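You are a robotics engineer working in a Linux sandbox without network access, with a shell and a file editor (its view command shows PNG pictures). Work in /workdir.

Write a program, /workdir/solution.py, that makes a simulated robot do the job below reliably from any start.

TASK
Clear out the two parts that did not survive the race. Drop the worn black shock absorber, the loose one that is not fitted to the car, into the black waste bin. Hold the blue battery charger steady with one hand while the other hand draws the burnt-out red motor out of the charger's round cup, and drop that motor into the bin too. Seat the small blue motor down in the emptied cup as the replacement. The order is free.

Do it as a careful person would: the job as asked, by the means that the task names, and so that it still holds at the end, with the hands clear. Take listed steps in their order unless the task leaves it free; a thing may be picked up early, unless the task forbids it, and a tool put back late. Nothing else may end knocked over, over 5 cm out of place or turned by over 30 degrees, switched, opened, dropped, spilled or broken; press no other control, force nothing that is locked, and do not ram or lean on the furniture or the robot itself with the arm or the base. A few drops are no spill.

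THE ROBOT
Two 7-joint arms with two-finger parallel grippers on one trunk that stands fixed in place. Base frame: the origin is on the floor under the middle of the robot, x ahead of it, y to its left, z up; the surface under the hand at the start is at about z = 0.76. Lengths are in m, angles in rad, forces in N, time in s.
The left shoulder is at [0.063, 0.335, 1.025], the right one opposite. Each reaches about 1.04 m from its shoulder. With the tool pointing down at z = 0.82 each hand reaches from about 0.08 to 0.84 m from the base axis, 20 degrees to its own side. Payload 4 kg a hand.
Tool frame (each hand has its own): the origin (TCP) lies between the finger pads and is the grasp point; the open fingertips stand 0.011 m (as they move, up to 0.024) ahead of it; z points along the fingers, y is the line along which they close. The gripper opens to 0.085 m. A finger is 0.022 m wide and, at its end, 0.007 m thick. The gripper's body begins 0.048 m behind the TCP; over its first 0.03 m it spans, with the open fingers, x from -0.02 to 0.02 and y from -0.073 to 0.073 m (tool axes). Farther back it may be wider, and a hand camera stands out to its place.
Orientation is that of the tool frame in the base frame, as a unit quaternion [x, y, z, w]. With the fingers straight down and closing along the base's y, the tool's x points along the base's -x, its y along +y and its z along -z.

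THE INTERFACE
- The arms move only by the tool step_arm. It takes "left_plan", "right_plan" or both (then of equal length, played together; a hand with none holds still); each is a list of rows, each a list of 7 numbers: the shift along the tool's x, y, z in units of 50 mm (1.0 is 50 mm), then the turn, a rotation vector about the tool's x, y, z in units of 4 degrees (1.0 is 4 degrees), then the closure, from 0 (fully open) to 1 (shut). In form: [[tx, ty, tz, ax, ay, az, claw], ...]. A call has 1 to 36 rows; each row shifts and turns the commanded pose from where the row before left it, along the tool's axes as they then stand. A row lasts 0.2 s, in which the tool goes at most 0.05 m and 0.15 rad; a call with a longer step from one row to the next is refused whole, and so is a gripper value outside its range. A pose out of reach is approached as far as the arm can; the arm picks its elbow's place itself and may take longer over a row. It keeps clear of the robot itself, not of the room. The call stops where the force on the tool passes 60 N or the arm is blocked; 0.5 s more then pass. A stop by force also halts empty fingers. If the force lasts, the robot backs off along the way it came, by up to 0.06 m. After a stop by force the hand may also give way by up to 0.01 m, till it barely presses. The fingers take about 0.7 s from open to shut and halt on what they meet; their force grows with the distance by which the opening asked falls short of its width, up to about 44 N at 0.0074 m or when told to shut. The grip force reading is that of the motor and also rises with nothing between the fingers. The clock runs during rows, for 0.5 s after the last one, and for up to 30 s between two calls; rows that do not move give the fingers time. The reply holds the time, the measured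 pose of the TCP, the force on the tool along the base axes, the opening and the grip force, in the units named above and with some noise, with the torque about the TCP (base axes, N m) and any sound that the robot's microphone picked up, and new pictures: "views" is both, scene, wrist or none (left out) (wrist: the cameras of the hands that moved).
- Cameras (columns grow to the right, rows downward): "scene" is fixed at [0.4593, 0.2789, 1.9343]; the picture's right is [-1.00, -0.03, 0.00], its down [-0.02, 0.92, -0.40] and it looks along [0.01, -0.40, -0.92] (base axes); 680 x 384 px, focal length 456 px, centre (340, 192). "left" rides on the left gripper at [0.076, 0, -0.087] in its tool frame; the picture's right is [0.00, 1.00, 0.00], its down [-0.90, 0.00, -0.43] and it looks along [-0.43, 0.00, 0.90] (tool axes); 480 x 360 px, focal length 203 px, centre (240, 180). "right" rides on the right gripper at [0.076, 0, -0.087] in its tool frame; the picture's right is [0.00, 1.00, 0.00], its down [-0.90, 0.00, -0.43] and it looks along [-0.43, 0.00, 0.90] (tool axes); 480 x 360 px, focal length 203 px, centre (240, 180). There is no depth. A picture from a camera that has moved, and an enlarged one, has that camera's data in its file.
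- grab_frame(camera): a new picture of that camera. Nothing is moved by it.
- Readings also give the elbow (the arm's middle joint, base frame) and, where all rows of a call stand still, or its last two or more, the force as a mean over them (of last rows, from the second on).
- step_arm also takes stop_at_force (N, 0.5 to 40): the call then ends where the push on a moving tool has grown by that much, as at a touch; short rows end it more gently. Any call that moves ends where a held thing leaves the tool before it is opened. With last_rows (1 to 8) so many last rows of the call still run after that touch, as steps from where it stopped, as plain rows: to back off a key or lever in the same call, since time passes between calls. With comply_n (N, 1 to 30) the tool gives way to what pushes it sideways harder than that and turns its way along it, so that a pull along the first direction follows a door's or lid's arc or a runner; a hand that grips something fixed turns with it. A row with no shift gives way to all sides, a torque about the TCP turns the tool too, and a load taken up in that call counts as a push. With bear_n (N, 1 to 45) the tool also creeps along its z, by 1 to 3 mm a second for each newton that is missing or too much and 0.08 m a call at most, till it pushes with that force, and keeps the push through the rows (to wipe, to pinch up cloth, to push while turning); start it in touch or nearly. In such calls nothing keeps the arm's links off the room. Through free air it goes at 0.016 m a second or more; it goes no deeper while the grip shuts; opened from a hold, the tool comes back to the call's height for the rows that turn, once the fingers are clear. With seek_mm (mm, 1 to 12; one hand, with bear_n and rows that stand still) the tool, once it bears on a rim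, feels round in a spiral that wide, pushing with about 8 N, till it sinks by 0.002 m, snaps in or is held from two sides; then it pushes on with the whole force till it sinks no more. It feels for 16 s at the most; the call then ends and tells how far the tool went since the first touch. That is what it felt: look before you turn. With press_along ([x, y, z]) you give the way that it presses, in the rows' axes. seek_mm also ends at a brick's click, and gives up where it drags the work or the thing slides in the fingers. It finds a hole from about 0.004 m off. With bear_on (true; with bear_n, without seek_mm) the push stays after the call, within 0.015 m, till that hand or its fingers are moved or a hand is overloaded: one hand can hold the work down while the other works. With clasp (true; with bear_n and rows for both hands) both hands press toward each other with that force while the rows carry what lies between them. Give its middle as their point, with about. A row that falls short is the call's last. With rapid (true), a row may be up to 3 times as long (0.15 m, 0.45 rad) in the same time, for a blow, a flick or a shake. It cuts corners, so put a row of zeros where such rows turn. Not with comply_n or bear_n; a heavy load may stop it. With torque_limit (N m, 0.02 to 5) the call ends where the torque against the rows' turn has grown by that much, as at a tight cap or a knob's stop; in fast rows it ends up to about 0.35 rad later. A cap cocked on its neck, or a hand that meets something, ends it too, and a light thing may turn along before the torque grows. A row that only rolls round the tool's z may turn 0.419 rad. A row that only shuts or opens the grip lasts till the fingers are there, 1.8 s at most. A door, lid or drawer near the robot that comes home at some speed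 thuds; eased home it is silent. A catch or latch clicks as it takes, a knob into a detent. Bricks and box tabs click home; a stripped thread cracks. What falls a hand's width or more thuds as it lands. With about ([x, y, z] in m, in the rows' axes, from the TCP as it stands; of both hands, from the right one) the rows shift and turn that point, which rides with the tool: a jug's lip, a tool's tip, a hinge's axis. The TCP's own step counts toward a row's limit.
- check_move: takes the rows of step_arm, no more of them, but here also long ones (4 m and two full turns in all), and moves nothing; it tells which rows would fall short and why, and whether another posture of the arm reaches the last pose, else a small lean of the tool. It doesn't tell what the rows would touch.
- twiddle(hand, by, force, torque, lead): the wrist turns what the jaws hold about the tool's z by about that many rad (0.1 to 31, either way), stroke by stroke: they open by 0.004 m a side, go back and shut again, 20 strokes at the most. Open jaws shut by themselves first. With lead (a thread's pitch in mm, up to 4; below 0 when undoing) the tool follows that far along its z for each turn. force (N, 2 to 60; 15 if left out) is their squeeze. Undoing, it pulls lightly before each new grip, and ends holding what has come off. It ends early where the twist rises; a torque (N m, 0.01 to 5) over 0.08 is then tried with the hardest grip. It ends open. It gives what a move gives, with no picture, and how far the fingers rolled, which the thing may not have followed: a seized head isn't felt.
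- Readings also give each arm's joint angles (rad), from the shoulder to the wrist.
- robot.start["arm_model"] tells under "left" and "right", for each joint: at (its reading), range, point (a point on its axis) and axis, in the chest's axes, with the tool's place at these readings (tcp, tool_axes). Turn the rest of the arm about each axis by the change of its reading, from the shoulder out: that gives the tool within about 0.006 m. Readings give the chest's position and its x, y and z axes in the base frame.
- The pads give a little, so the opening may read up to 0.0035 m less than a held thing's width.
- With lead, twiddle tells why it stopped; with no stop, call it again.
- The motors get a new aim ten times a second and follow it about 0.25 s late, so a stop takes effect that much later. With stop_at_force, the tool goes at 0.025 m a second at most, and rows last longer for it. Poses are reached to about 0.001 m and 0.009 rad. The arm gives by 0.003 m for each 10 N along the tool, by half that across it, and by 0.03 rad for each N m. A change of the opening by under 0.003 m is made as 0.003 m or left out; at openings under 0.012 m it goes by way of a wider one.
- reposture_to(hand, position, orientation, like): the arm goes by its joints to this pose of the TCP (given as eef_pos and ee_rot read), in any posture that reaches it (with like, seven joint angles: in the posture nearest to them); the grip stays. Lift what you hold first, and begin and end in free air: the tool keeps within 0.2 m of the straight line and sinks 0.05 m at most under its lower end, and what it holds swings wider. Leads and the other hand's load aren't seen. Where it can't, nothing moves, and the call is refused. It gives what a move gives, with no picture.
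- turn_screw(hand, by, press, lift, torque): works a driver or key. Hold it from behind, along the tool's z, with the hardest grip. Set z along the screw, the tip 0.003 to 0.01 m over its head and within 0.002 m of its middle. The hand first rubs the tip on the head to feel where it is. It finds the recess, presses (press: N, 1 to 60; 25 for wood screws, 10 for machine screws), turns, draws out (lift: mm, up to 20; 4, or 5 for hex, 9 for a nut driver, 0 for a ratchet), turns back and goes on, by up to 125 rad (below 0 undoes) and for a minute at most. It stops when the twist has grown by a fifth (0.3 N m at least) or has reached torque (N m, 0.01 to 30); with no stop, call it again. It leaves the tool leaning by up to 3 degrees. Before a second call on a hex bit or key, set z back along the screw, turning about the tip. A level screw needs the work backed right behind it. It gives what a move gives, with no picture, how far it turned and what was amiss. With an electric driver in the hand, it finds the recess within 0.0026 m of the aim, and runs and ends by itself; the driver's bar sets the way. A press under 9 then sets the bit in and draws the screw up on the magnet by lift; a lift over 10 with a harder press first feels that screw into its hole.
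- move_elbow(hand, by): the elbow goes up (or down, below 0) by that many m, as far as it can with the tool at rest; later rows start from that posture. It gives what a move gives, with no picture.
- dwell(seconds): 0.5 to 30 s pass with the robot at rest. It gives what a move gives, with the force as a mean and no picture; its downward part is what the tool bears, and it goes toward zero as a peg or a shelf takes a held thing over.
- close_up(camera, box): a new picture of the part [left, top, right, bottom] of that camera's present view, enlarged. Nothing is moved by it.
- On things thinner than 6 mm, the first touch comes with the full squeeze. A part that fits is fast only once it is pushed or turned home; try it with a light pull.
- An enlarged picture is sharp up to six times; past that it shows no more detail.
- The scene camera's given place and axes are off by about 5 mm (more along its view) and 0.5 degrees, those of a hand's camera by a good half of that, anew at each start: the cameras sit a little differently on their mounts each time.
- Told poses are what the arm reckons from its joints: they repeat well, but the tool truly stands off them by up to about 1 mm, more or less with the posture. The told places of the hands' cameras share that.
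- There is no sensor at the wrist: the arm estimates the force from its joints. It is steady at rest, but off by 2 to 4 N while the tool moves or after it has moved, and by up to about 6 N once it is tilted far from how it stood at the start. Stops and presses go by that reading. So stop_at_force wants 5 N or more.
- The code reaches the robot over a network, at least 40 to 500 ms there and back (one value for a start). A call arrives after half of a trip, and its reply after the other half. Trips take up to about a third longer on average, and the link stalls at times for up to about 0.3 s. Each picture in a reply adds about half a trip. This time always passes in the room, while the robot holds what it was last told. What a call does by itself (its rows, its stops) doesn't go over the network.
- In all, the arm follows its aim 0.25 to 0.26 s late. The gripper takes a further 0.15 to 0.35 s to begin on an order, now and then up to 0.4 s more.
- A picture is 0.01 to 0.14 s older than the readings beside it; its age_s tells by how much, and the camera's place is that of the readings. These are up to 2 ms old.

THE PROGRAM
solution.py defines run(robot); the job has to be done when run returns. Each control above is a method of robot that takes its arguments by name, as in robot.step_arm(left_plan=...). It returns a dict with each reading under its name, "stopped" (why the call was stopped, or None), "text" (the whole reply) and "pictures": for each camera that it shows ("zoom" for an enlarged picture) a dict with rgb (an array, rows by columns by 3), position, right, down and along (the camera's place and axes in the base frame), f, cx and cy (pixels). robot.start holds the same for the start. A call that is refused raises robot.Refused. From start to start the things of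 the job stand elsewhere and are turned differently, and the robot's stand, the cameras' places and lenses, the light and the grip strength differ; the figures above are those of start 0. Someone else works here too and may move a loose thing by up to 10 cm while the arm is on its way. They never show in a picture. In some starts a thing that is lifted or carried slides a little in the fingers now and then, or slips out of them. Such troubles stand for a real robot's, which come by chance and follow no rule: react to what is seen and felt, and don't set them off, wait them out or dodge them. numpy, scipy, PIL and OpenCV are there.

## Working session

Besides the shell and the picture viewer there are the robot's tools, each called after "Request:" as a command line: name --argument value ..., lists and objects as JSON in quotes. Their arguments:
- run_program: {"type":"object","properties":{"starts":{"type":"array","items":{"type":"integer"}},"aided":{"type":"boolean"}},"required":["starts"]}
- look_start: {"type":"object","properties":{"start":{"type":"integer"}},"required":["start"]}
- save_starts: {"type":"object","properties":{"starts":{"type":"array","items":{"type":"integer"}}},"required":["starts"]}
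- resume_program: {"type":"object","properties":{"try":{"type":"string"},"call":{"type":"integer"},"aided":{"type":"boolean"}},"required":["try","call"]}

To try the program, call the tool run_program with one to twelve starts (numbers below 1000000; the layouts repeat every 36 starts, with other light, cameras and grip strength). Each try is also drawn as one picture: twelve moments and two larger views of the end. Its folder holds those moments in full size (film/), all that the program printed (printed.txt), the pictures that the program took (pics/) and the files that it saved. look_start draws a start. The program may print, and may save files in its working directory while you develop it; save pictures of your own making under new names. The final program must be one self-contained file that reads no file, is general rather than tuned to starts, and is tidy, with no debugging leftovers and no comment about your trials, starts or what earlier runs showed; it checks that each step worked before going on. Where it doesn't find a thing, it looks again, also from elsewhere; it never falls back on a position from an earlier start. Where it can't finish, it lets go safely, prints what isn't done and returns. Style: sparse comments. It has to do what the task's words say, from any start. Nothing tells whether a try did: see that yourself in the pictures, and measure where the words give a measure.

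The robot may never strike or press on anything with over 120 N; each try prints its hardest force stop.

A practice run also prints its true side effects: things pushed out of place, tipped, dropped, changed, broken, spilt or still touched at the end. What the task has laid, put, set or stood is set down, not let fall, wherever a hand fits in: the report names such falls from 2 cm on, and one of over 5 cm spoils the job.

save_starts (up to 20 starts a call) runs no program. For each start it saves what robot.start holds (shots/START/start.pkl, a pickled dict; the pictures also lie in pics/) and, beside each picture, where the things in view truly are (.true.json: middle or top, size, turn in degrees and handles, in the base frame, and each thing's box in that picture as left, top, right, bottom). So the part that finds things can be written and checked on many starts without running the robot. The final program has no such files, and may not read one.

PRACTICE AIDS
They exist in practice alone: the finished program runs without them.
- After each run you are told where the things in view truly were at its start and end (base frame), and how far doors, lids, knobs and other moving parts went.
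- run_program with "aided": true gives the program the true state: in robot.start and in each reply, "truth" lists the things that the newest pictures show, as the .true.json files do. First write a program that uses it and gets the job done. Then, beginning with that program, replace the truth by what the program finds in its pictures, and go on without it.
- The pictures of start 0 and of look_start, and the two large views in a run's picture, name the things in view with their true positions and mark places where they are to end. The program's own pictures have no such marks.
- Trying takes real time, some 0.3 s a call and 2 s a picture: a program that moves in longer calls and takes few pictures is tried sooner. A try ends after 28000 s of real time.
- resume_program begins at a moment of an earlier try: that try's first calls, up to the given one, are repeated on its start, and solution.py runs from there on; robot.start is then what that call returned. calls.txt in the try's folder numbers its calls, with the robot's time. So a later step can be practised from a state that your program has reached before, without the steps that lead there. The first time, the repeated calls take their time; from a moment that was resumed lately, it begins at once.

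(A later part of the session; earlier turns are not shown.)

```bash
cd /workdir; ls; ls dev runs; wc -l dev/*.py; cat dev/p1_model.py
```

```text
dev
pics
runs
shots
solution.py
start0
v
dev:
aided.py
allfake.sh
base0.py
fake.py
geo.py
gr.py
kin0.py
mont.py
p1_model.py
p2_pilot.py
p4_job.py
t1.py
t2.py
x1.py

runs:
003_start0
004_start0
005_start0
006_start0
007_start0
008_start0
008_start1
008_start5
008_start8
   89 dev/aided.py
   45 dev/base0.py
   56 dev/fake.py
   51 dev/geo.py
   28 dev/gr.py
   36 dev/kin0.py
   13 dev/mont.py
  240 dev/p1_model.py
  207 dev/p2_pilot.py
  405 dev/p4_job.py
   15 dev/t1.py
    5 dev/t2.py
   44 dev/x1.py
 1234 total
"""Bins the worn shock absorber and the red motor, and seats the blue motor in the charger's cup."""
import itertools

import cv2
import numpy as np
from scipy.optimize import least_squares, minimize
from scipy.sparse.csgraph import dijkstra
from scipy.spatial.transform import Rotation

HANDS = ("left", "right")
UP = np.array([0.0, 0.0, 1.0])
TABLE_Z, BOARD_Z, PLATE_Z = 0.76, 0.773, 0.765
OPEN = 0.085

BIN_RADIUS, BIN_FOOT_RADIUS, BIN_TOP = 0.12, 0.097, 1.03
MOTOR_RADIUS, MOTOR_BELL, MOTOR_CAN, MOTOR_SHAFT = 0.018, 0.012, 0.05, 0.066
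SHOCK_RADIUS, SHOCK_LENGTH = 0.008, 0.061

# The charger, in its own frame.
DECK_Z, CUP_RIM_Z, TRAY_RIM_Z = 0.802, 0.82, 0.814
CUP = np.array([0.055, -0.022])

# The bench, in the frame of its pit board. Solids are (x0, x1, y0, y1, top).
TABLE = (-0.71, 0.13, -1.5, 0.585)
BOARD = (-0.137, 0.137, -0.17, 0.17)
PLATE = (-0.326, 0.12, -0.527, -0.179)
CAR = (-0.315, 0.065, -0.452, -0.24)
FIXTURES = (
    (-0.046, 0.126, 0.191, 0.596, 1.06),  # drawer cabinet
    (0.054, 0.128, -0.136, 0.042, 0.83), (0.07, 0.112, -0.136, 0.042, 0.95),  # tool stand
    (-0.005, 0.06, -0.11, -0.03, 0.812), (-0.04, 0.0, -0.052, -0.022, 0.806),  # caliper
    (-0.069, -0.04, -0.035, -0.011, 0.806), (-0.032, 0.015, -0.136, -0.07, 0.78),
    (-0.275, -0.205, -0.43, -0.24, 0.826), (-0.012, 0.06, -0.452, -0.262, 0.826),  # car
    (-0.315, 0.065, -0.39, -0.28, 0.864), (-0.21, 0.0, -0.42, -0.25, 0.79),
    (-0.075, 0.04, -0.63, -0.57, 1.03), (-0.158, -0.112, -0.63, -0.585, 0.872),  # bottles
    (-0.25, -0.19, -0.632, -0.572, 0.82), (-0.41, -0.29, -0.72, -0.568, 0.784),  # cup, packs
    (-0.68, -0.465, -0.718, -0.548, 0.785), (-0.7, 0.13, -1.5, -0.74, 0.9),  # scale, far tools
    (-0.335, -0.195, 0.222, 0.365, 0.793), (-0.42, -0.365, 0.2, 0.428, 0.777),  # sponge, brush
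)
LAMP_RING = (-0.068, -0.446, 0.11, 1.225, 1.265)
LAMP_ARM = ((0.06, -0.56, 0.77), (0.088, -0.601, 1.056), (0.2, -0.471, 1.27), (0.03, -0.455, 1.25))


def unit(v):
    return v / np.linalg.norm(v, axis=-1, keepdims=True)


def turn(axis, angle):
    return Rotation.from_rotvec(np.multiply.outer(angle, axis)).as_matrix()


def heading(angle):
    return np.stack([np.cos(angle), np.sin(angle), np.zeros_like(angle)], -1)


def leaning(azimuth, tilt, roll=0.0):
    """Tool axes with the fingers tilted from straight down toward the azimuth, camera outward."""
    return turn(UP, azimuth) @ turn([0, -1, 0], tilt) @ np.diag([1.0, -1, -1]) @ turn(UP, roll)


def placed(pose, xy):
    """Points of a flat frame (x, y, yaw) in the base frame."""
    return np.asarray(xy) @ turn(UP, pose[2])[:2, :2].T + pose[:2]


def local(pose, xy):
    return (np.asarray(xy) - pose[:2]) @ turn(UP, pose[2])[:2, :2]


def within(rect, xy, margin=0.0):
    x, y = xy[..., 0], xy[..., 1]
    return (x > rect[0] - margin) & (x < rect[1] + margin) & (y > rect[2] - margin) & (y < rect[3] + margin)


def box(pose, x0, x1, y0, y1, top, bottom=0.7):
    middle = placed(pose, [(x0 + x1) / 2, (y0 + y1) / 2])
    return [*middle, pose[2], (x1 - x0) / 2, (y1 - y0) / 2, 0.0, bottom, top]


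def post(xy, radius, top, bottom=0.7):
    return [xy[0], xy[1], 0.0, 0.0, 0.0, radius, bottom, top]


def distance_to(solids, points):
    """Distance from each point to the nearest of the upright boxes and posts."""
    x, y, z = (np.ascontiguousarray(points[..., i], np.float32) for i in range(3))
    nearest = np.full(x.shape, 9.0, np.float32)
    for cx, cy, yaw, hx, hy, radius, bottom, top in np.asarray(solids, np.float32):
        c, s, dx, dy = np.cos(yaw), np.sin(yaw), x - cx, y - cy
        u, v = np.abs(c * dx + s * dy) - hx, np.abs(c * dy - s * dx) - hy
        side = np.sqrt(np.maximum(u, 0) ** 2 + np.maximum(v, 0) ** 2) + np.minimum(np.maximum(u, v), 0) - radius
        over = np.maximum(z - top, bottom - z)
        outside = np.sqrt(np.maximum(side, 0) ** 2 + np.maximum(over, 0) ** 2)
        np.minimum(nearest, outside + np.minimum(np.maximum(side, over), 0), out=nearest)
    return nearest


def bench_solids(pose):
    solids = [box(pose, *TABLE, TABLE_Z), box(pose, *BOARD, BOARD_Z), box(pose, *PLATE, PLATE_Z)]
    solids += [box(pose, *fixture) for fixture in FIXTURES]
    solids.append(post(placed(pose, LAMP_RING[:2]), LAMP_RING[2], LAMP_RING[4], LAMP_RING[3]))
    for a, b in itertools.pairwise(np.array(LAMP_ARM)):
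        solids += [post(placed(pose, p[:2]), 0.03, p[2] + 0.03, p[2] - 0.03) for p in np.linspace(a, b, 6)[1:]]
    return solids


def bin_solids(xy):
    return [post(xy, BIN_RADIUS + 0.004, BIN_TOP, 0.88), post(xy, 0.112, 0.88)]


def charger_solids(pose):
    walls = ((-0.075, 0.075, 0.008, 0.011), (-0.075, 0.075, 0.065, 0.068),
             (-0.075, -0.072, 0.008, 0.068), (0.072, 0.075, 0.008, 0.068))
    return [box(pose, -0.085, 0.085, -0.075, 0.075, DECK_Z), *(box(pose, *wall, TRAY_RIM_Z) for wall in walls),
            post(placed(pose, CUP), 0.024, CUP_RIM_Z), post(placed(pose, [-0.045, -0.055]), 0.014, 0.82),
            post(placed(pose, [0.005, -0.056]), 0.012, 0.81)]


def tip_reach(width):
    """How far the fingertips stand ahead of the TCP at this opening."""
    return np.sqrt(0.0575 ** 2 - (0.037 - (OPEN - width) / 2) ** 2) - 0.033


def hand_balls(width):
    """The hand as balls (x, y, z, radius, wanted clearance) in the tool frame."""
    half, tip, swing = width / 2, tip_reach(width), 0.8 * (1 - width / OPEN)
    knuckle = np.array([0.0306 + 0.0315 * np.cos(swing), -0.092 + 0.0315 * np.sin(swing)])
    joint = np.array([half + 0.024, tip - 0.052])
    finger = [(x, half + 0.004, tip - back, 0.004, 0.0) for x in (-0.007, 0.007) for back in (0.004, 0.014)]
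    finger += [(x, half + 0.007, tip - 0.028, 0.008, 0.002) for x in (-0.005, 0.005)]
    finger += [(0, half + 0.011, tip - 0.046, 0.014, 0.003), (0, 0.02, -0.072, 0.025, 0.004)]
    finger += [(0, *p, 0.011, 0.004) for p in (joint, (joint + knuckle) / 2, knuckle)]
    balls = finger + [(x, -y, z, r, c) for x, y, z, r, c in finger]
    balls += [(0, 0, z, 0.042, 0.008) for z in (-0.127, -0.165, -0.2, -0.235, -0.27)]
    balls += [(-0.04, 0, -0.102, 0.025, 0.006), (0.081, 0, -0.101, 0.022, 0.006)]
    balls += [(0.064, y, -0.156, 0.021, 0.008) for y in (-0.03, 0, 0.03)]
    return np.array(balls)


class Arm:
    """Kinematics of one arm, for many postures at once."""

    def __init__(self, model, chest, axes):
        self.at, self.limits = np.array(model["at"]), np.array(model["range"])
        self.points = np.array(model["point"]) @ axes + chest
        self.axes = unit(np.array(model["axis"]) @ axes)
        self.tcp = np.array(model["tcp"]) @ axes + chest
        self.tool = Rotation.from_matrix((np.array(model["tool_axes"]) @ axes).T).as_matrix()
        self.skew = np.cross(np.eye(3)[None], self.axes[:, None])
        self.shoulder = self.points[1]

    def forward(self, q):
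        """TCP, tool axes, joint points and joint axes."""
        angle = (np.atleast_2d(q) - self.at)[..., None, None]
        spins = np.eye(3) + np.sin(angle) * self.skew + (1 - np.cos(angle)) * (self.skew @ self.skew)
        points, axes = np.empty((2, len(angle), 7, 3))
        points[:, 0], axes[:, 0], frame = self.points[0], self.axes[0], spins[:, 0]
        for j in range(1, 7):
            points[:, j] = points[:, j - 1] + frame @ (self.points[j] - self.points[j - 1])
            axes[:, j] = frame @ self.axes[j]
            frame = frame @ spins[:, j]
        return points[:, 6] + frame @ (self.tcp - self.points[6]), frame @ self.tool, points, axes

    def inverse(self, q, position, rotation, rounds, damping=1e-5):
        """Least joint motion from q toward the poses, as the robot does it; also tells which are reached."""
        for done in range(rounds + 1):
            p, r, points, axes = self.forward(q)
            twist = Rotation.from_matrix(rotation @ r.transpose(0, 2, 1)).as_rotvec()
            error = np.hstack([position - p, twist])
            if done == rounds:
                return q, (np.linalg.norm(error[:, :3], axis=1) < 0.001) & (np.linalg.norm(twist, axis=1) < 0.01)
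            jt = np.concatenate([np.cross(axes, p[:, None] - points), axes], 2)
            step = (jt @ np.linalg.solve(jt.transpose(0, 2, 1) @ jt + damping * np.eye(6), error[..., None]))[..., 0]
            step *= np.minimum(1, 0.5 / (np.abs(step).max(1, keepdims=True) + 1e-9))
            q = np.clip(q + step, *self.limits.T)

    def postures(self, position, rotation, swivels=(-0.8, 0.0, 0.8)):
        """Elbow-up postures that reach the poses, and the index of the pose that each belongs to."""
        wrist = position - 0.31 * rotation[:, :, 2] - self.shoulder
        span = np.linalg.norm(wrist, axis=1)
        near = np.flatnonzero((span < 0.732) & (span > 0.26))
        if not len(near):
            return np.empty((0, 7)), near
        index = np.repeat(near, 2 * len(swivels))
        swivel = np.tile(np.repeat(swivels, 2), len(near))
        wrist, span = wrist[index], span[index]
        line = wrist / span[:, None]
        side = unit(np.cross(line, UP))
        out = np.cross(side, line) * np.cos(swivel)[:, None] + side * np.sin(swivel)[:, None]
        along = (0.4208 ** 2 - 0.3143 ** 2 + span ** 2) / (2 * span)
        elbow = line * along[:, None] + out * np.sqrt(0.4208 ** 2 - along ** 2)[:, None]
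        q = np.tile([0.0, 0.6, 0.0, 1.0, 0.0, 1.0, 0.0], (len(index), 1))
        q[1::2, 5] = -1.0
        links = (unit(elbow), unit(wrist - elbow), rotation[index, :, 2])
        for j, link in zip((0, 2, 4), links):
            for k in (j, j + 1):
                _, r, points, axes = self.forward(q)
                now = r[:, :, 2] if j == 4 else points[:, j + 3] - points[:, j + 1]
                q[:, k] += angle_about(axes[:, k], now, link)
        _, r, _, axes = self.forward(q)
        q[:, 6] += angle_about(axes[:, 6], r[:, :, 0], rotation[index, :, 0])
        q = np.clip((q + np.pi) % (2 * np.pi) - np.pi, *self.limits.T)
        q, reached = self.inverse(q, position[index], rotation[index], 5, 1e-4)
        return q[reached], index[reached]

    def follow(self, q, positions, rotations):
        """Postures (posture, step, joint) along tool paths, and which paths can be followed."""
        trail, good = [], np.ones(len(q), bool)
        for k in range(positions.shape[1]):
            after, reached = self.inverse(q, positions[:, k], rotations[:, k], 2)
            good &= reached & (np.abs(after - q).max(1) < 0.45)
            q = after
            trail.append(q)
        return np.stack(trail, 1), good

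    def slack(self, q):
        """Distance from the nearest joint limit."""
        return np.minimum(q - self.limits[:, 0], self.limits[:, 1] - q).min(-1)

    def body(self, q, balls):
        """Centres, radii and wanted clearances of the balls that stand for the arm and its hand."""
        p, r, points, _ = self.forward(q)
        shoulder, elbow, wrist = points[:, 1, None], points[:, 3, None], points[:, 5, None]
        upper = shoulder + (elbow - shoulder) * np.linspace(0.2, 1, 8)[:, None]
        fore = elbow + (wrist - elbow) * np.linspace(0.15, 1, 7)[:, None]
        hand = p[:, None] + balls[:, :3] @ r.transpose(0, 2, 1)
        radii = np.r_[[0.053] * 6, 0.058, 0.066, 0.056, [0.046] * 4, 0.05, 0.056, balls[:, 3]]
        return np.concatenate([upper, fore, hand], 1), radii, np.r_[[0.012] * 15, balls[:, 4]]


def angle_about(axis, a, b):
    a, b = (v - axis * (v * axis).sum(-1, keepdims=True) for v in (a, b))
    return np.arctan2((np.cross(a, b) * axis).sum(-1), (a * b).sum(-1))


def gap_between(centres, radii, other, other_radii):
    """Least distance between each of many sets of balls and one other set."""
    a, b = centres.astype(np.float32), other.astype(np.float32)
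    square = (a * a).sum(-1)[..., None] + (b * b).sum(-1) - 2 * a @ b.T
    return ((np.sqrt(np.maximum(square, 0)) - other_radii.astype(np.float32)).min(-1) - radii).min(-1)
```

```bash
cd /workdir; cat dev/p2_pilot.py
```

```text
class Trouble(Exception):
    """A step that did not work; it may be tried anew."""


def other(hand):
    return HANDS[hand == "left"]


def between(p0, r0, p1, r1, shares):
    """Poses (pose, step) at these shares of the straight way from one pose to another."""
    p0, p1 = np.broadcast_arrays(np.atleast_2d(p0), np.atleast_2d(p1))
    r0, r1 = (np.array(np.broadcast_to(r, (len(p0), 3, 3))) for r in (r0, r1))
    twist = Rotation.from_matrix(r0.transpose(0, 2, 1) @ r1).as_rotvec()[:, None] * shares[:, None]
    turned = Rotation.from_rotvec(twist.reshape(-1, 3)).as_matrix().reshape(len(p0), -1, 3, 3)
    return p0[:, None] + (p1 - p0)[:, None] * shares[:, None], r0[:, None] @ turned


def joint_line(a, b):
    return np.linspace(a, b, int(np.max(np.abs(b - a) * [1, 1, 0.8, 0.8, 0.5, 0.5, 0.2]) / 0.025) + 2)


class Pilot:
    """Moves the arms clear of the room and of each other."""

    def __init__(self, robot):
        self.robot, self.state, self.heard = robot, robot.start, ""
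        chest, axes = np.array(self.state["chest position"]), np.array(self.state["chest axes"])
        self.arms = {h: Arm(robot.start["arm_model"][h], chest, axes) for h in HANDS}
        self.aim = {h: self.pose(h) for h in HANDS}
        self.claw = dict.fromkeys(HANDS, 0.0)
        self.load = {h: np.empty((0, 5)) for h in HANDS}
        self.busy = None
        self.trunk = [post(self.arms[h].points[0], 0.045, 1.0) for h in HANDS]
        self.trunk += [post(chest[:2] - [0.08, 0], 0.05, 1.9), post(chest[:2] - [0.03, 0], 0.13, 1.9, 1.58)]
        self.random = np.random.default_rng(0)

    def pose(self, hand):
        return np.array(self.state[hand + "_eef_pos"]), Rotation.from_quat(self.state[hand + "_ee_rot"]).as_matrix()

    def joints(self, hand):
        return np.array(self.state[hand + "_joint angles"])

    def width(self, hand):
        return float(np.clip(self.state[hand + "_width"], 0, OPEN))

    def force(self, hand):
        return np.array(self.state[hand + "_force"])

    def balls(self, hand):
        return np.vstack([hand_balls(self.width(hand)), self.load[hand]])

    def body(self, hand, q=None):
        return self.arms[hand].body(self.joints(hand) if q is None else q, self.balls(hand))

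    def clearance(self, hand, q, solids, balls=None, both=None):
        """Room to spare in each posture. The other arm counts when it is busy, or as told."""
        flat = np.reshape(q, (-1, 7))
        centres, radii, wanted = self.arms[hand].body(flat, self.balls(hand) if balls is None else balls)
        spare = (distance_to(solids, centres) - radii - wanted).min(1)
        spare = np.minimum(spare, (distance_to(self.trunk, centres[:, 8:]) - radii[8:]).min(1) - 0.02)
        if self.busy == other(hand) if both is None else both:
            mate, mate_radii, _ = self.body(other(hand))
            spare = np.minimum(spare, gap_between(centres, radii, mate[0], mate_radii) - 0.012)
        return spare.reshape(np.shape(q)[:-1])

    def call(self, tool, **arguments):
        try:
            reply = getattr(self.robot, tool)(**arguments)
        except self.robot.Refused as refusal:
            raise Trouble(f"{tool} was refused: {refusal}") from None
        if "left_eef_pos" in reply:
            self.state = reply
        self.heard += reply["text"]
        return reply

    def rows(self, hand, positions, rotations, **options):
        """Steps through the poses, a row each. Returns why it stopped early, if it did."""
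        for first in range(0, len(positions), 36):
            (p, r), plan = self.aim[hand], []
            for p1, r1 in zip(positions[first:first + 36], rotations[first:first + 36]):
                twist = np.degrees(Rotation.from_matrix(r.T @ r1).as_rotvec()) / 4
                plan.append([float(v) for v in (*(r.T @ (p1 - p) / 0.05), *twist, self.claw[hand])])
                p, r = p1, r1
            stopped = self.call("step_arm", **{hand + "_plan": plan}, views="none", **options)["stopped"]
            short = "short" in self.state["text"]
            self.aim[hand] = self.pose(hand) if stopped or short or "bear_n" in options else (p, r)
            if stopped:
                return stopped
        return None

    def glide(self, hand, stations, pace=0.03, **options):
        """Straight moves through (position, rotation) stations, eased at their ends."""
        positions, rotations = [], []
        for (p0, r0), (p1, r1) in itertools.pairwise([self.aim[hand], *stations]):
            length = max(np.linalg.norm(p1 - p0) / pace, Rotation.from_matrix(r0.T @ r1).magnitude() / 0.11)
            count = int(1.3 * length) + 1
            shares = np.arange(1, count + 1) / count
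            p, r = between(p0, r0, p1, r1, shares - 0.3 * np.sin(2 * np.pi * shares) / (2 * np.pi))
            positions += list(p[0])
            rotations += list(r[0])
        return self.rows(hand, positions, rotations, **options)

    def shift(self, hand, by, pace=0.03, **options):
        return self.glide(hand, [(self.aim[hand][0] + by, self.aim[hand][1])], pace, **options)

    def stay(self, hand, count=1, **options):
        return self.rows(hand, [self.aim[hand][0]] * count, [self.aim[hand][1]] * count, **options)

    def grip(self, hand, width):
        self.claw[hand] = float(1 - width / OPEN)
        self.stay(hand)
        return self.width(hand)

    def bear(self, hand, force, count=4, **options):
        down = [float(v) for v in self.aim[hand][1].T @ -UP]
        return self.stay(hand, count, bear_n=force, press_along=down, **options)

    def route(self, hand, goal, solids, both):
        """Joint-space corners of a clear way to the goal posture, or None."""
        arm, start = self.arms[hand], self.joints(hand)
        nodes = start + (goal - start) * self.random.uniform(0, 1, (900, 1))
        nodes += self.random.normal(size=nodes.shape) * self.random.uniform(0.05, 0.7, (900, 1))
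        nodes[:, 1] -= self.random.uniform(0, 0.4, 900)
        nodes = nodes[arm.slack(nodes) > 0.1]
        room = self.clearance(hand, nodes, solids, both=both)
        ends = self.clearance(hand, [start, goal], solids, both=both)
        for margin in (0.035, 0.015, 0.0):
            corners = np.vstack([start, goal, nodes[room > margin + 0.01][:250]])
            cost = np.linalg.norm((corners[:, None] - corners) * [1, 1, 0.7, 0.7, 0.4, 0.4, 0.2], axis=2) + 0.15
            tried = {}
            for _ in range(120):
                before = dijkstra(cost, indices=1, return_predecessors=True)[1]
                if before[0] < 0:
                    break
                way = [0]
                while way[-1] != 1:
                    way.append(before[way[-1]])
                for edge in itertools.pairwise(way):
                    if edge not in tried:
                        line = joint_line(*corners[list(edge)])
                        off = np.linalg.norm(line[:, None] - corners[:2], axis=2)
                        wanted = np.minimum(margin, (ends - 0.003 + 0.04 * off).min(1))
                        tried[edge] = np.all(self.clearance(hand, line, solids, both=both) >= wanted)
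                    if not tried[edge]:
                        cost[edge] = cost[edge[::-1]] = 0
                        break
                else:
                    return corners[way]
        return None

    def swing(self, hand, a, b, depth=0):
        p, r, _, _ = self.arms[hand].forward(np.linspace(a, b, 15))
        stray = np.linalg.norm(p - np.linspace(p[0], p[-1], 15), axis=1).max()
        if depth < 4 and (stray > 0.1 or p[:, 2].min() < min(p[0, 2], p[-1, 2]) - 0.03):
            self.swing(hand, a, (a + b) / 2, depth + 1)
            return self.swing(hand, (a + b) / 2, b, depth + 1)
        stopped = self.call("reposture_to", hand=hand, position=p[-1].tolist(), like=b.tolist(),
                            orientation=Rotation.from_matrix(r[-1]).as_quat().tolist())["stopped"]
        self.aim[hand] = self.pose(hand) if stopped else (p[-1], r[-1])
        if stopped:
            raise Trouble(f"the {hand} arm was stopped: {stopped}")
        return None

    def travel(self, hand, goal, solids, then=()):
        """Goes to a posture through free air; the other arm makes way for that and for the postures in then."""
        ahead = np.reshape([goal, *then], (-1, 7))
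        way = None
        if self.busy == other(hand) or self.clearance(hand, ahead, solids[:0], both=True).min() > 0.05:
            way = self.route(hand, goal, solids, True)
        if way is None and self.busy is None:
            way = self.route(hand, goal, solids, False)
            if way is not None:
                swept = np.vstack([joint_line(a, b) for a, b in itertools.pairwise(way)] + [ahead])
                self.make_way(other(hand), swept, solids)
        if way is None:
            raise Trouble(f"no clear way for the {hand} arm")
        for a, b in itertools.pairwise(way):
            self.swing(hand, a, b)

    def make_way(self, hand, swept, solids):
        """Parks this arm clear of the postures that the other one is going to pass."""
        arm, side = self.arms[hand], 1 if hand == "left" else -1
        mate, mate_radii, _ = self.body(other(hand), swept[np.linspace(0, len(swept) - 1, 24).astype(int)])
        mate, mate_radii = mate.reshape(-1, 3), np.tile(mate_radii, 24)
        centres, radii, _ = self.body(hand)
        if gap_between(centres, radii, mate, mate_radii)[0] > 0.05:
            return
        bearing, reach, height, spin = grid(side * np.radians([0, 20, 40, 60, 80, 100]), [0.28, 0.38], [1.2, 1.3],
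                                            np.radians([-120, -60, 0, 60, 120]))
        spots = arm.shoulder * [1, 1, 0] + heading(bearing) * reach[:, None] + UP * height[:, None]
        q, _ = arm.postures(spots, leaning(bearing + spin, 0 * spin), (0.0,))
        centres, radii, _ = self.body(hand, q)
        room = np.minimum(gap_between(centres, radii, mate, mate_radii), self.clearance(hand, q, solids, both=True))
        merit = 20 * np.minimum(room, 0.12) - np.linalg.norm((q - self.joints(hand)) * 0.5, axis=1)
        for k in [k for k in np.argsort(-merit) if room[k] > 0.03 and arm.slack(q[k]) > 0.1][:4]:
            way = self.route(hand, q[k], solids, True)
            if way is not None:
                for a, b in itertools.pairwise(way):
                    self.swing(hand, a, b)
                return
        raise Trouble(f"the {hand} arm cannot make way")


def grid(*ranges):
    return [g.ravel() for g in np.meshgrid(*ranges, indexing="ij")]
```

```bash
cd /workdir; cat dev/p4_job.py
```

```text
class Slipped(Trouble):
    """The held thing has left the fingers."""


def tip_drop(rotation, width):
    """How far the lowest corner of the fingertips lies under the TCP."""
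    return -rotation[..., 2, 2] * tip_reach(width) + 0.011 * np.abs(rotation[..., 2, 0])


def motor_solids(motor):
    base, axis = motor
    if axis[2] > 0.9:
        return [post(base, MOTOR_RADIUS, base[2] + MOTOR_CAN), post(base, 0.005, base[2] + MOTOR_SHAFT)]
    pose = np.r_[base[:2], np.arctan2(axis[1], axis[0])]
    return [box(pose, 0, MOTOR_CAN, -MOTOR_RADIUS, MOTOR_RADIUS, base[2] + MOTOR_RADIUS + max(0, axis[2]) * MOTOR_CAN)]


def shock_solids(shock):
    middle, axis = shock
    return [post(middle + axis * along, radius, middle[2] + radius) for along, radius in
            ((-0.027, 0.003), (-0.018, 0.008), (-0.009, 0.007), (0, 0.007), (0.009, 0.007), (0.016, 0.007), (0.027, 0.003))]


class Reach:
    """One way for a hand to come to a pose along its fingers."""

    def __init__(self, hand, index, position, rotation, width, trail, merit):
        self.hand, self.index, self.position, self.rotation = hand, index, position, rotation
        self.width, self.trail, self.merit = width, trail, merit
        self.ready = position - rotation[:, 2] * STAND_OFF


STAND_OFF = 0.075


class Job:
    def __init__(self, robot):
        self.pilot = Pilot(robot)
        self.sight = Sight(self.pilot)
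        self.held = dict.fromkeys(HANDS)

    def solids(self, without=()):
        shapes = {"bench": bench_solids, "bin": bin_solids, "charger": charger_solids,
                  "red": motor_solids, "blue": motor_solids, "shock": shock_solids}
        return [solid for name, pose in self.sight.known.items()
                if name not in without and name not in self.held.values() for solid in shapes[name](pose)]

    def reaches(self, hand, position, rotation, width, merit, solids, load=None, lift=0.0, most=40):
        """The best ways to these poses, with the postures from the stand-off point on."""
        pilot, arm = self.pilot, self.pilot.arms[hand]
        balls = hand_balls(width)
        centres = position[:, None] + balls[:, :3] @ rotation.transpose(0, 2, 1)
        fits = np.flatnonzero((distance_to(solids, centres) - balls[:, 3] - balls[:, 4]).min(1) > 0)
        q, index = arm.postures(position[fits], rotation[fits], (-1.0, -0.5, 0.0, 0.5, 1.0))
        index = fits[index]
        good = arm.slack(q) > 0.12
        q, index = q[good], index[good]
        if not len(q):
            return []
        wide = balls[balls[:, 3] > 0.01]
        room = pilot.clearance(hand, q, solids, wide)
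        score = (merit[index] + 40 * np.minimum(room, 0.03) + 2 * np.minimum(arm.slack(q), 0.45)
                 - 0.12 * np.linalg.norm(q - pilot.joints(hand), axis=1) - 0.1 * q[:, 2] ** 2)
        best = [k for k in np.argsort(-score) if room[k] > 0][:12 * most]
        if not best:
            return []
        q, index, score = q[best], index[best], score[best]
        p, r, shares = position[index], rotation[index], np.linspace(0.2, 1, 5)
        back, good = arm.follow(q, *between(p, r, p - r[:, :, 2] * STAND_OFF, r, shares))
        good &= (pilot.clearance(hand, back, solids, balls).min(1) > 0) & (arm.slack(back).min(1) > 0.08)
        trail = np.concatenate([back[:, ::-1], q[:, None]], 1)
        if lift:
            up, free = arm.follow(q, *between(p, r, p + UP * lift, r, shares))
            good &= free & (pilot.clearance(hand, up, solids, wide).min(1) > 0) & (arm.slack(up).min(1) > 0.05)
            trail = np.concatenate([trail, up], 1)
        picks = np.flatnonzero(good)
        picks = picks[np.sort(np.unique(index[picks], return_index=True)[1])][:most]
        return [Reach(hand, index[k], p[k], r[k], width, trail[k], score[k]) for k in picks]

    def come_to(self, reach):
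        """Brings the hand to the stand-off point. True if it was there already, but for a small step."""
        pilot, hand = self.pilot, reach.hand
        p, r = pilot.aim[hand]
        near = np.linalg.norm(p - reach.ready) < 0.04 and Rotation.from_matrix(r.T @ reach.rotation).magnitude() < 0.4
        if abs(pilot.width(hand) - reach.width) > 0.003:
            pilot.grip(hand, reach.width)
        if near and np.abs(pilot.joints(hand) - reach.trail[0]).max() < 0.15:
            pilot.glide(hand, [(reach.ready, reach.rotation)])
        else:
            pilot.travel(hand, reach.trail[0], self.solids(), reach.trail[1:])
            pilot.glide(hand, [(reach.ready, reach.rotation)])
        return near

    def close_in(self, name, plan):
        """Goes to the stand-off point of the best reach, looks from there and plans anew until the plan holds."""
        hands = HANDS
        for _ in range(6):
            reaches = plan(hands) or plan(HANDS)
            if not reaches:
                raise Trouble(f"no hand can get at the {NAMES[name]}")
            reach = max(reaches, key=lambda r: r.merit + self.at_hand(r))
            if self.come_to(reach) and hands != HANDS:
                return reach
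            hands = (reach.hand,)
            self.sight.inspect(name, reach.hand)
        raise Trouble(f"the {NAMES[name]} keeps moving")

    def at_hand(self, reach):
        p, r = self.pilot.aim[reach.hand]
        return 0.5 * (np.linalg.norm(p - reach.ready) < 0.04
                      and Rotation.from_matrix(r.T @ reach.rotation).magnitude() < 0.4)

    def go_in(self, reach):
        pilot, hand = self.pilot, reach.hand
        pilot.glide(hand, [(reach.position, reach.rotation)], 0.02, stop_at_force=9)
        if np.linalg.norm(pilot.pose(hand)[0] - reach.position) > 0.005:
            pilot.glide(hand, [(reach.ready, reach.rotation)])
            raise Trouble("the fingers met something on their way in")

    def take(self, name, reach, thickness, load):
        """Goes in and grips; load is the thing as balls (x, y, z, radius) in the base frame."""
        pilot, hand = self.pilot, reach.hand
        self.go_in(reach)
        width = pilot.grip(hand, 0)
        if not thickness[0] < width < thickness[1]:
            pilot.grip(hand, reach.width)
            pilot.glide(hand, [(reach.ready, reach.rotation)])
            raise Trouble(f"the grip missed the {NAMES[name]}")
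        p, r = pilot.aim[hand]
        pilot.load[hand] = np.array([[*((ball[:3] - p) @ r), ball[3], 0.002] for ball in np.array(load)])
        self.held[hand] = name

    def check_hold(self, hand, stopped=None):
        pilot = self.pilot
        if pilot.width(hand) < 0.004 or (stopped and "left the" in stopped):
            name = self.let_go(hand)
            self.sight.lost(name, pilot.pose(hand)[0])
            raise Slipped(f"the {NAMES[name]} slipped out of the fingers")
        if stopped:
            raise Trouble(f"the {hand} arm was stopped: {stopped}")

    def let_go(self, hand):
        name, self.held[hand] = self.held[hand], None
        self.pilot.load[hand] = np.empty((0, 5))
        return name

    def carry(self, hand, position, rotation, merit, solids):
        """Carries the held thing to one of the poses, low and over open bench where it can. Returns which."""
        pilot, arm, random = self.pilot, self.pilot.arms[hand], self.pilot.random
        q, index = arm.postures(position, rotation)
        room = pilot.clearance(hand, q, solids)
        score = merit[index] + 30 * np.minimum(room, 0.03) + 2 * np.minimum(arm.slack(q), 0.4)
        good = (room > 0) & (arm.slack(q) > 0.12)
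        if not good.any():
            raise Trouble(f"the {hand} hand cannot bring the {NAMES[self.held[hand]]} there")
        q, index, score = q[good], index[good], score[good]
        p0, r0 = pilot.aim[hand]
        twist = Rotation.from_matrix(r0.T @ rotation[index]).as_rotvec()
        odds = np.exp(3 * (score - 0.5 * np.linalg.norm(twist, axis=1)))
        count = 500
        pick = random.choice(len(q), count, p=odds / odds.sum())
        p3, r3 = position[index[pick]], rotation[index[pick]]
        spread = 0.3 * np.linalg.norm((p3 - p0)[:, :2], axis=1, keepdims=True)
        p1 = p0 + (p3 - p0) * random.uniform(0, 0.9, (count, 1))
        p1[:, :2] += random.normal(size=(count, 2)) * spread * random.uniform(0, 1, (count, 1))
        p1[:, 2] = p0[2] + random.exponential(0.03, count)
        p2 = p1.copy()
        p2[:, 2] = np.maximum(p1[:, 2], p3[:, 2])
        shares = np.sort(random.uniform(0, 1, (count, 2)))
        r1, r2 = (r0 @ Rotation.from_rotvec(twist[pick] * shares[:, k, None]).as_matrix() for k in (0, 1))
        stations = [(np.tile(p0, (count, 1)), np.tile(r0, (count, 1, 1))), (p1, r1), (p2, r2), (p3, r3)]
        legs = [between(*a, *b, np.arange(1, 15) / 14) for a, b in itertools.pairwise(stations)]
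        path, turned = (np.concatenate(part, 1) for part in zip(*legs))
        trail, good = arm.follow(np.tile(pilot.joints(hand), (count, 1)), path, turned)
        room = pilot.clearance(hand, trail, solids)
        travelled = np.linalg.norm(path - p0, axis=2)
        good &= (room > np.minimum(pilot.clearance(hand, pilot.joints(hand), solids) - 0.002 + 0.2 * travelled, 0)).all(1)
        good &= arm.slack(trail[:, 3:]).min(1) > 0.06
        steps = np.linalg.norm(np.diff(path, axis=1), axis=2)
        worth = (merit[index[pick]] + 2 * np.minimum(arm.slack(trail[:, -1]), 0.4) + 20 * np.minimum(room[:, -1], 0.03)
                 + 40 * np.minimum(room + 0.3 * np.maximum(0, 0.1 - travelled), 0.025).min(1)
                 - (steps * self.fall_risk(path[:, 1:])).sum(1) - 0.2 * np.linalg.norm(twist[pick], axis=1))
        if good.any():
            k = np.flatnonzero(good)[np.argmax(worth[good])]
            if pilot.busy is None:
                pilot.make_way(other(hand), trail[k], self.solids())
            self.check_hold(hand, pilot.glide(hand, [(p[k], r[k]) for p, r in stations[1:]], 0.035))
            return index[pick[k]]
        k = np.argmax(score - 0.2 * np.linalg.norm(q - pilot.joints(hand), axis=1))
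        try:
            pilot.travel(hand, q[k], solids)
        finally:
            self.check_hold(hand)
        return index[k]

    def fall_risk(self, points):
        """Cost per metre of carrying a thing here: a fall is worse from high up, on other things or near an edge."""
        known = self.sight.known
        xy = local(known["bench"], points[..., :2])
        bad = ~within(TABLE, xy, -0.08) | within(CAR, xy, 0.06) | within((-0.07, 0.13, -0.14, 0.05), xy, 0.02)
        bad |= within((-0.085, 0.085, -0.075, 0.075), local(known["charger"], points[..., :2]), 0.03)
        over_bin = np.linalg.norm(points[..., :2] - known["bin"], axis=-1) < BIN_RADIUS - 0.02
        return 0.5 + ~over_bin * (points[..., 2] - TABLE_Z) * (6 + 30 * bad)

    def drop_poses(self):
        azimuth, tilt, roll, inward = grid(np.radians(np.arange(-180, 180, 15)), np.radians(np.arange(0, 91, 15)),
                                           [0, np.pi], [0, 0.025, 0.05])
        position = np.r_[self.sight.known["bin"], BIN_TOP + 0.065] - heading(azimuth) * inward[:, None]
        return position, leaning(azimuth, tilt, roll), -25 * inward - 0.6 * np.abs(tilt - 0.45)

    def reaches_bin(self, hand):
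        position, rotation, _ = self.drop_poses()
        q, _ = self.pilot.arms[hand].postures(position, rotation, (0.0,))
        return bool(np.any((self.pilot.arms[hand].slack(q) > 0.15)
                           & (self.pilot.clearance(hand, q, self.solids(), both=False) > 0.005)))

    def throw_away(self, hand):
        pilot, sight = self.pilot, self.sight
        for _ in range(4):
            self.carry(hand, *self.drop_poses(), self.solids())
            sight.inspect("bin", hand)
            if np.linalg.norm(pilot.pose(hand)[0][:2] - sight.known["bin"]) < 0.065:
                break
        else:
            raise Trouble("the bin keeps moving")
        self.check_hold(hand)
        pilot.heard = ""
        pilot.grip(hand, 0.07)
        name = self.let_go(hand)
        del sight.known[name]
        pilot.stay(hand, 2)
        sight.inspect("bin", hand)

    def motor_grips(self, motor, roll=(0, np.pi)):
        """Tool poses that grip the can near its top, and their tilt and roll in the motor's own frame."""
        base, axis = motor
        if axis[2] > 0.9:
            azimuth, tilt, roll = grid(np.radians(np.arange(-180, 180, 10)), np.radians(np.arange(0, 71, 5)), roll)
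            rotation = leaning(azimuth, tilt, roll)
        else:
            tilt, roll = grid(np.radians(np.arange(20, 161, 5)), roll)
            side = unit(np.cross(axis, UP))
            rotation = np.array([np.cross(side, axis), side, axis]).T @ leaning(0 * tilt + np.pi, tilt, roll)
            rotation = rotation if rotation[len(tilt) // 2, 2, 2] < 0 else turn(axis, np.pi) @ rotation
        position = base + axis * 0.0395 - rotation[:, :, 2] * (tip_reach(2 * MOTOR_RADIUS) - 0.013)
        if axis[2] <= 0.9:
            floor = base[2] - MOTOR_RADIUS + 0.003
            position[:, 2] = np.maximum(position[:, 2], floor + tip_drop(rotation, 2 * MOTOR_RADIUS))
        return position, rotation, tilt, roll

    def motor_reaches(self, name, hand, usable=None, most=40):
        position, rotation, tilt, roll = self.motor_grips(self.sight.known[name])
        merit = -1.2 * np.abs(np.arccos(np.clip(-rotation[:, 2, 2], -1, 1)) - 0.35) - 0.3 * (rotation[:, 2, 0] < -0.1)
        keep = np.ones(len(tilt), bool) if usable is None else usable(tilt, roll)
        return self.reaches(hand, position[keep], rotation[keep], 0.06, merit[keep], self.solids(), lift=0.05, most=most)

    def take_motor(self, name, reach):
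        base, axis = self.sight.known[name]
        self.take(name, reach, (0.031, 0.039), [[*(base + axis * h), 0.02] for h in (0.015, 0.035)])

    def hold_reaches(self, hand):
        """Pinches on the walls of the charger's battery tray, with the fingertips just over its deck."""
        charger, spots = self.sight.known["charger"], []
        spots += [(-0.0735, 0.038, np.pi / 2), (0.0735, 0.04, np.pi / 2)]
        spots += [(x, y, 0.0) for x in (-0.052, -0.025, 0.0, 0.03) for y in (0.0665, 0.0095)]
        spot, tilt, roll = grid(np.arange(len(spots)), np.radians(np.arange(-65, 66, 5)), [0, np.pi])
        spots = np.array(spots)[spot]
        rotation = leaning(charger[2] + spots[:, 2], tilt, roll)
        position = np.c_[placed(charger, spots[:, :2]), DECK_Z + 0.002 + tip_drop(rotation, 0)]
        position[:, :2] -= rotation[:, :2, 2] * (tip_reach(0) - 0.004)
        merit = -np.abs(tilt) - 0.3 * (rotation[:, 2, 0] < -0.1) + 6 * np.linalg.norm(spots[:, :2] - CUP, axis=1)
        return self.reaches(hand, position, rotation, 0.022, merit, self.solids(), most=60)

    def paired_holds(self, hands):
        """Holds that leave the other hand room to draw the red motor."""
        found = []
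        for hand in hands:
            mate, pilot = other(hand), self.pilot
            draws = self.motor_reaches("red", mate, most=150) if self.reaches_bin(mate) else []
            if not draws:
                continue
            centres, radii, _ = pilot.arms[mate].body(np.vstack([d.trail[[0, 5, -1]] for d in draws]), hand_balls(0.06))
            merits = np.array([d.merit for d in draws])
            for hold in self.hold_reaches(hand):
                body, body_radii, _ = pilot.arms[hand].body(hold.trail[-1], hand_balls(0.003))
                gap = gap_between(centres, radii, body[0], body_radii).reshape(-1, 3).min(1)
                if gap.max() > 0.022:
                    hold.merit += (merits + 40 * np.minimum(gap, 0.06))[gap > 0.022].max()
                    found.append(hold)
        return found

    def draw_red(self):
        pilot, sight = self.pilot, self.sight
        hold = self.close_in("charger", self.paired_holds)
        holder, hand = hold.hand, other(hold.hand)
        self.go_in(hold)
        try:
            if not 0.001 < pilot.grip(holder, 0) < 0.008:
                raise Trouble("the grip missed the charger's tray")
            pilot.bear(holder, 14, bear_on=True)
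            pilot.busy = holder
            self.take_motor("red", self.close_in("red", lambda _: self.motor_reaches("red", hand)))
            self.check_hold(hand, pilot.shift(hand, UP * 0.05, 0.01))
        finally:
            pilot.busy = None
            pilot.grip(holder, hold.width)
            pilot.glide(holder, [(hold.ready, hold.rotation)])
        return hand

    def in_cup(self, name):
        base, axis = self.sight.known[name]
        return (axis[2] > 0.98 and abs(base[2] - DECK_Z) < 0.006
                and np.linalg.norm(base[:2] - placed(self.sight.known["charger"], CUP)) < 0.008)

    def clear_red(self):
        if self.in_cup("red"):
            hand = self.draw_red()
        else:
            reach = self.close_in("red", lambda hands: [r for h in hands if self.reaches_bin(h)
                                                        for r in self.motor_reaches("red", h)])
            hand = reach.hand
            self.take_motor("red", reach)
            self.check_hold(hand, self.pilot.shift(hand, UP * 0.04, 0.015))
        self.throw_away(hand)

    def seat_reaches(self, hand):
        """Ways to stand at the cup with a seated motor between the fingers, and their tilt and roll."""
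        cup = (np.r_[placed(self.sight.known["charger"], CUP), DECK_Z], UP)
        position, rotation, tilt, roll = self.motor_grips(cup)
        reaches = self.reaches(hand, position, rotation, 0.055, 0 * tilt, self.solids(("blue",)), lift=0.05, most=1000)
        return {(round(tilt[r.index], 2), round(roll[r.index], 2)) for r in reaches}

    def blue_reaches(self, hands):
        found = []
        for hand in hands:
            seats = self.seat_reaches(hand)
            found += self.motor_reaches("blue", hand, lambda tilt, roll: np.array(
                [(round(t, 2), round(r, 2)) in seats for t, r in zip(tilt, roll)]))
        return found

    def seat_poses(self, hand, base, axis, height):
        """Tool poses that hold the motor (base and axis in the tool frame) upright over the cup."""
        upright = Rotation.align_vectors([UP], [axis])[0].as_matrix()
        rotation = turn(UP, np.radians(np.arange(0, 360, 5))) @ upright
        return np.r_[placed(self.sight.known["charger"], CUP), height] - rotation @ base, rotation

    def seat_blue(self):
        pilot, sight = self.pilot, self.sight
        reach = self.close_in("blue", self.blue_reaches)
        hand = reach.hand
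        self.take_motor("blue", reach)
        p, r = pilot.aim[hand]
        base, axis = (sight.known["blue"][0] - p) @ r, sight.known["blue"][1] @ r
        base[1] = 0
        self.check_hold(hand, pilot.shift(hand, UP * 0.04, 0.015))
        position, rotation = self.seat_poses(hand, base, axis, DECK_Z)
        seats = self.reaches(hand, position, rotation, 0.055, np.zeros(len(position)), self.solids(), lift=0.05, most=72)
        if not seats:
            raise Trouble("the hand cannot reach the cup")
        self.carry(hand, np.array([s.position + UP * 0.05 for s in seats]), np.array([s.rotation for s in seats]),
                   np.array([s.merit for s in seats]), self.solids())
        sight.inspect("charger", hand)
        base, axis = sight.in_hand(hand, base, axis)
        r = pilot.aim[hand][1]
        r = Rotation.align_vectors([UP], [r @ axis])[0].as_matrix() @ r
        seated = np.r_[placed(sight.known["charger"], CUP), DECK_Z] - r @ base
        self.check_hold(hand, pilot.glide(hand, [(seated + UP * 0.028, r)], 0.015))
        sight.inspect("charger", hand)
        pilot.shift(hand, -UP * 0.035, 0.01, stop_at_force=8)
        self.check_hold(hand)
        print("seat", pilot.pose(hand)[0] - seated, pilot.force(hand))
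        pilot.grip(hand, 0.055)
        self.let_go(hand)
        pilot.shift(hand, -r[:, 2] * STAND_OFF, 0.02)
        sight.inspect("blue", hand)
        if not self.in_cup("blue"):
            raise Trouble("the blue motor is not down in the cup")

    def shock_reaches(self, hands):
        middle, axis = self.sight.known["shock"]
        skew, tilt, roll, along = grid(np.radians(np.arange(-55, 56, 5)), np.radians(np.arange(-65, 66, 5)),
                                       [0, np.pi], [-0.004, 0.002])
        rotation = leaning(np.arctan2(axis[1], axis[0]) + skew, tilt, roll)
        position = middle + axis * along[:, None] - rotation[:, :, 2] * (tip_reach(0.016) - 0.005)
        position[:, 2] = middle[2] - SHOCK_RADIUS + 0.0015 + tip_drop(rotation, 0.016)
        merit = -3 * skew ** 2 - 0.8 * np.abs(tilt) - 0.3 * (rotation[:, 2, 0] < -0.1)
        found = []
        for hand in [h for h in hands if self.reaches_bin(h)]:
            for width in (0.036, 0.046, 0.056):
                found += self.reaches(hand, position, rotation, width, merit, self.solids(), lift=0.04, most=10)
        return found

    def clear_shock(self):
        reach = self.close_in("shock", self.shock_reaches)
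        middle, _ = self.sight.known["shock"]
        axis = np.cross(reach.rotation[:, 1], UP)
        self.take("shock", reach, (0.009, 0.025), [[*(middle + axis * s), 0.01] for s in (-0.024, 0, 0.024)])
        self.check_hold(reach.hand, self.pilot.shift(reach.hand, UP * 0.04, 0.015))
        self.throw_away(reach.hand)


NAMES = {"red": "red motor", "blue": "blue motor", "shock": "shock absorber", "bin": "waste bin",
         "charger": "charger", "bench": "bench"}
```

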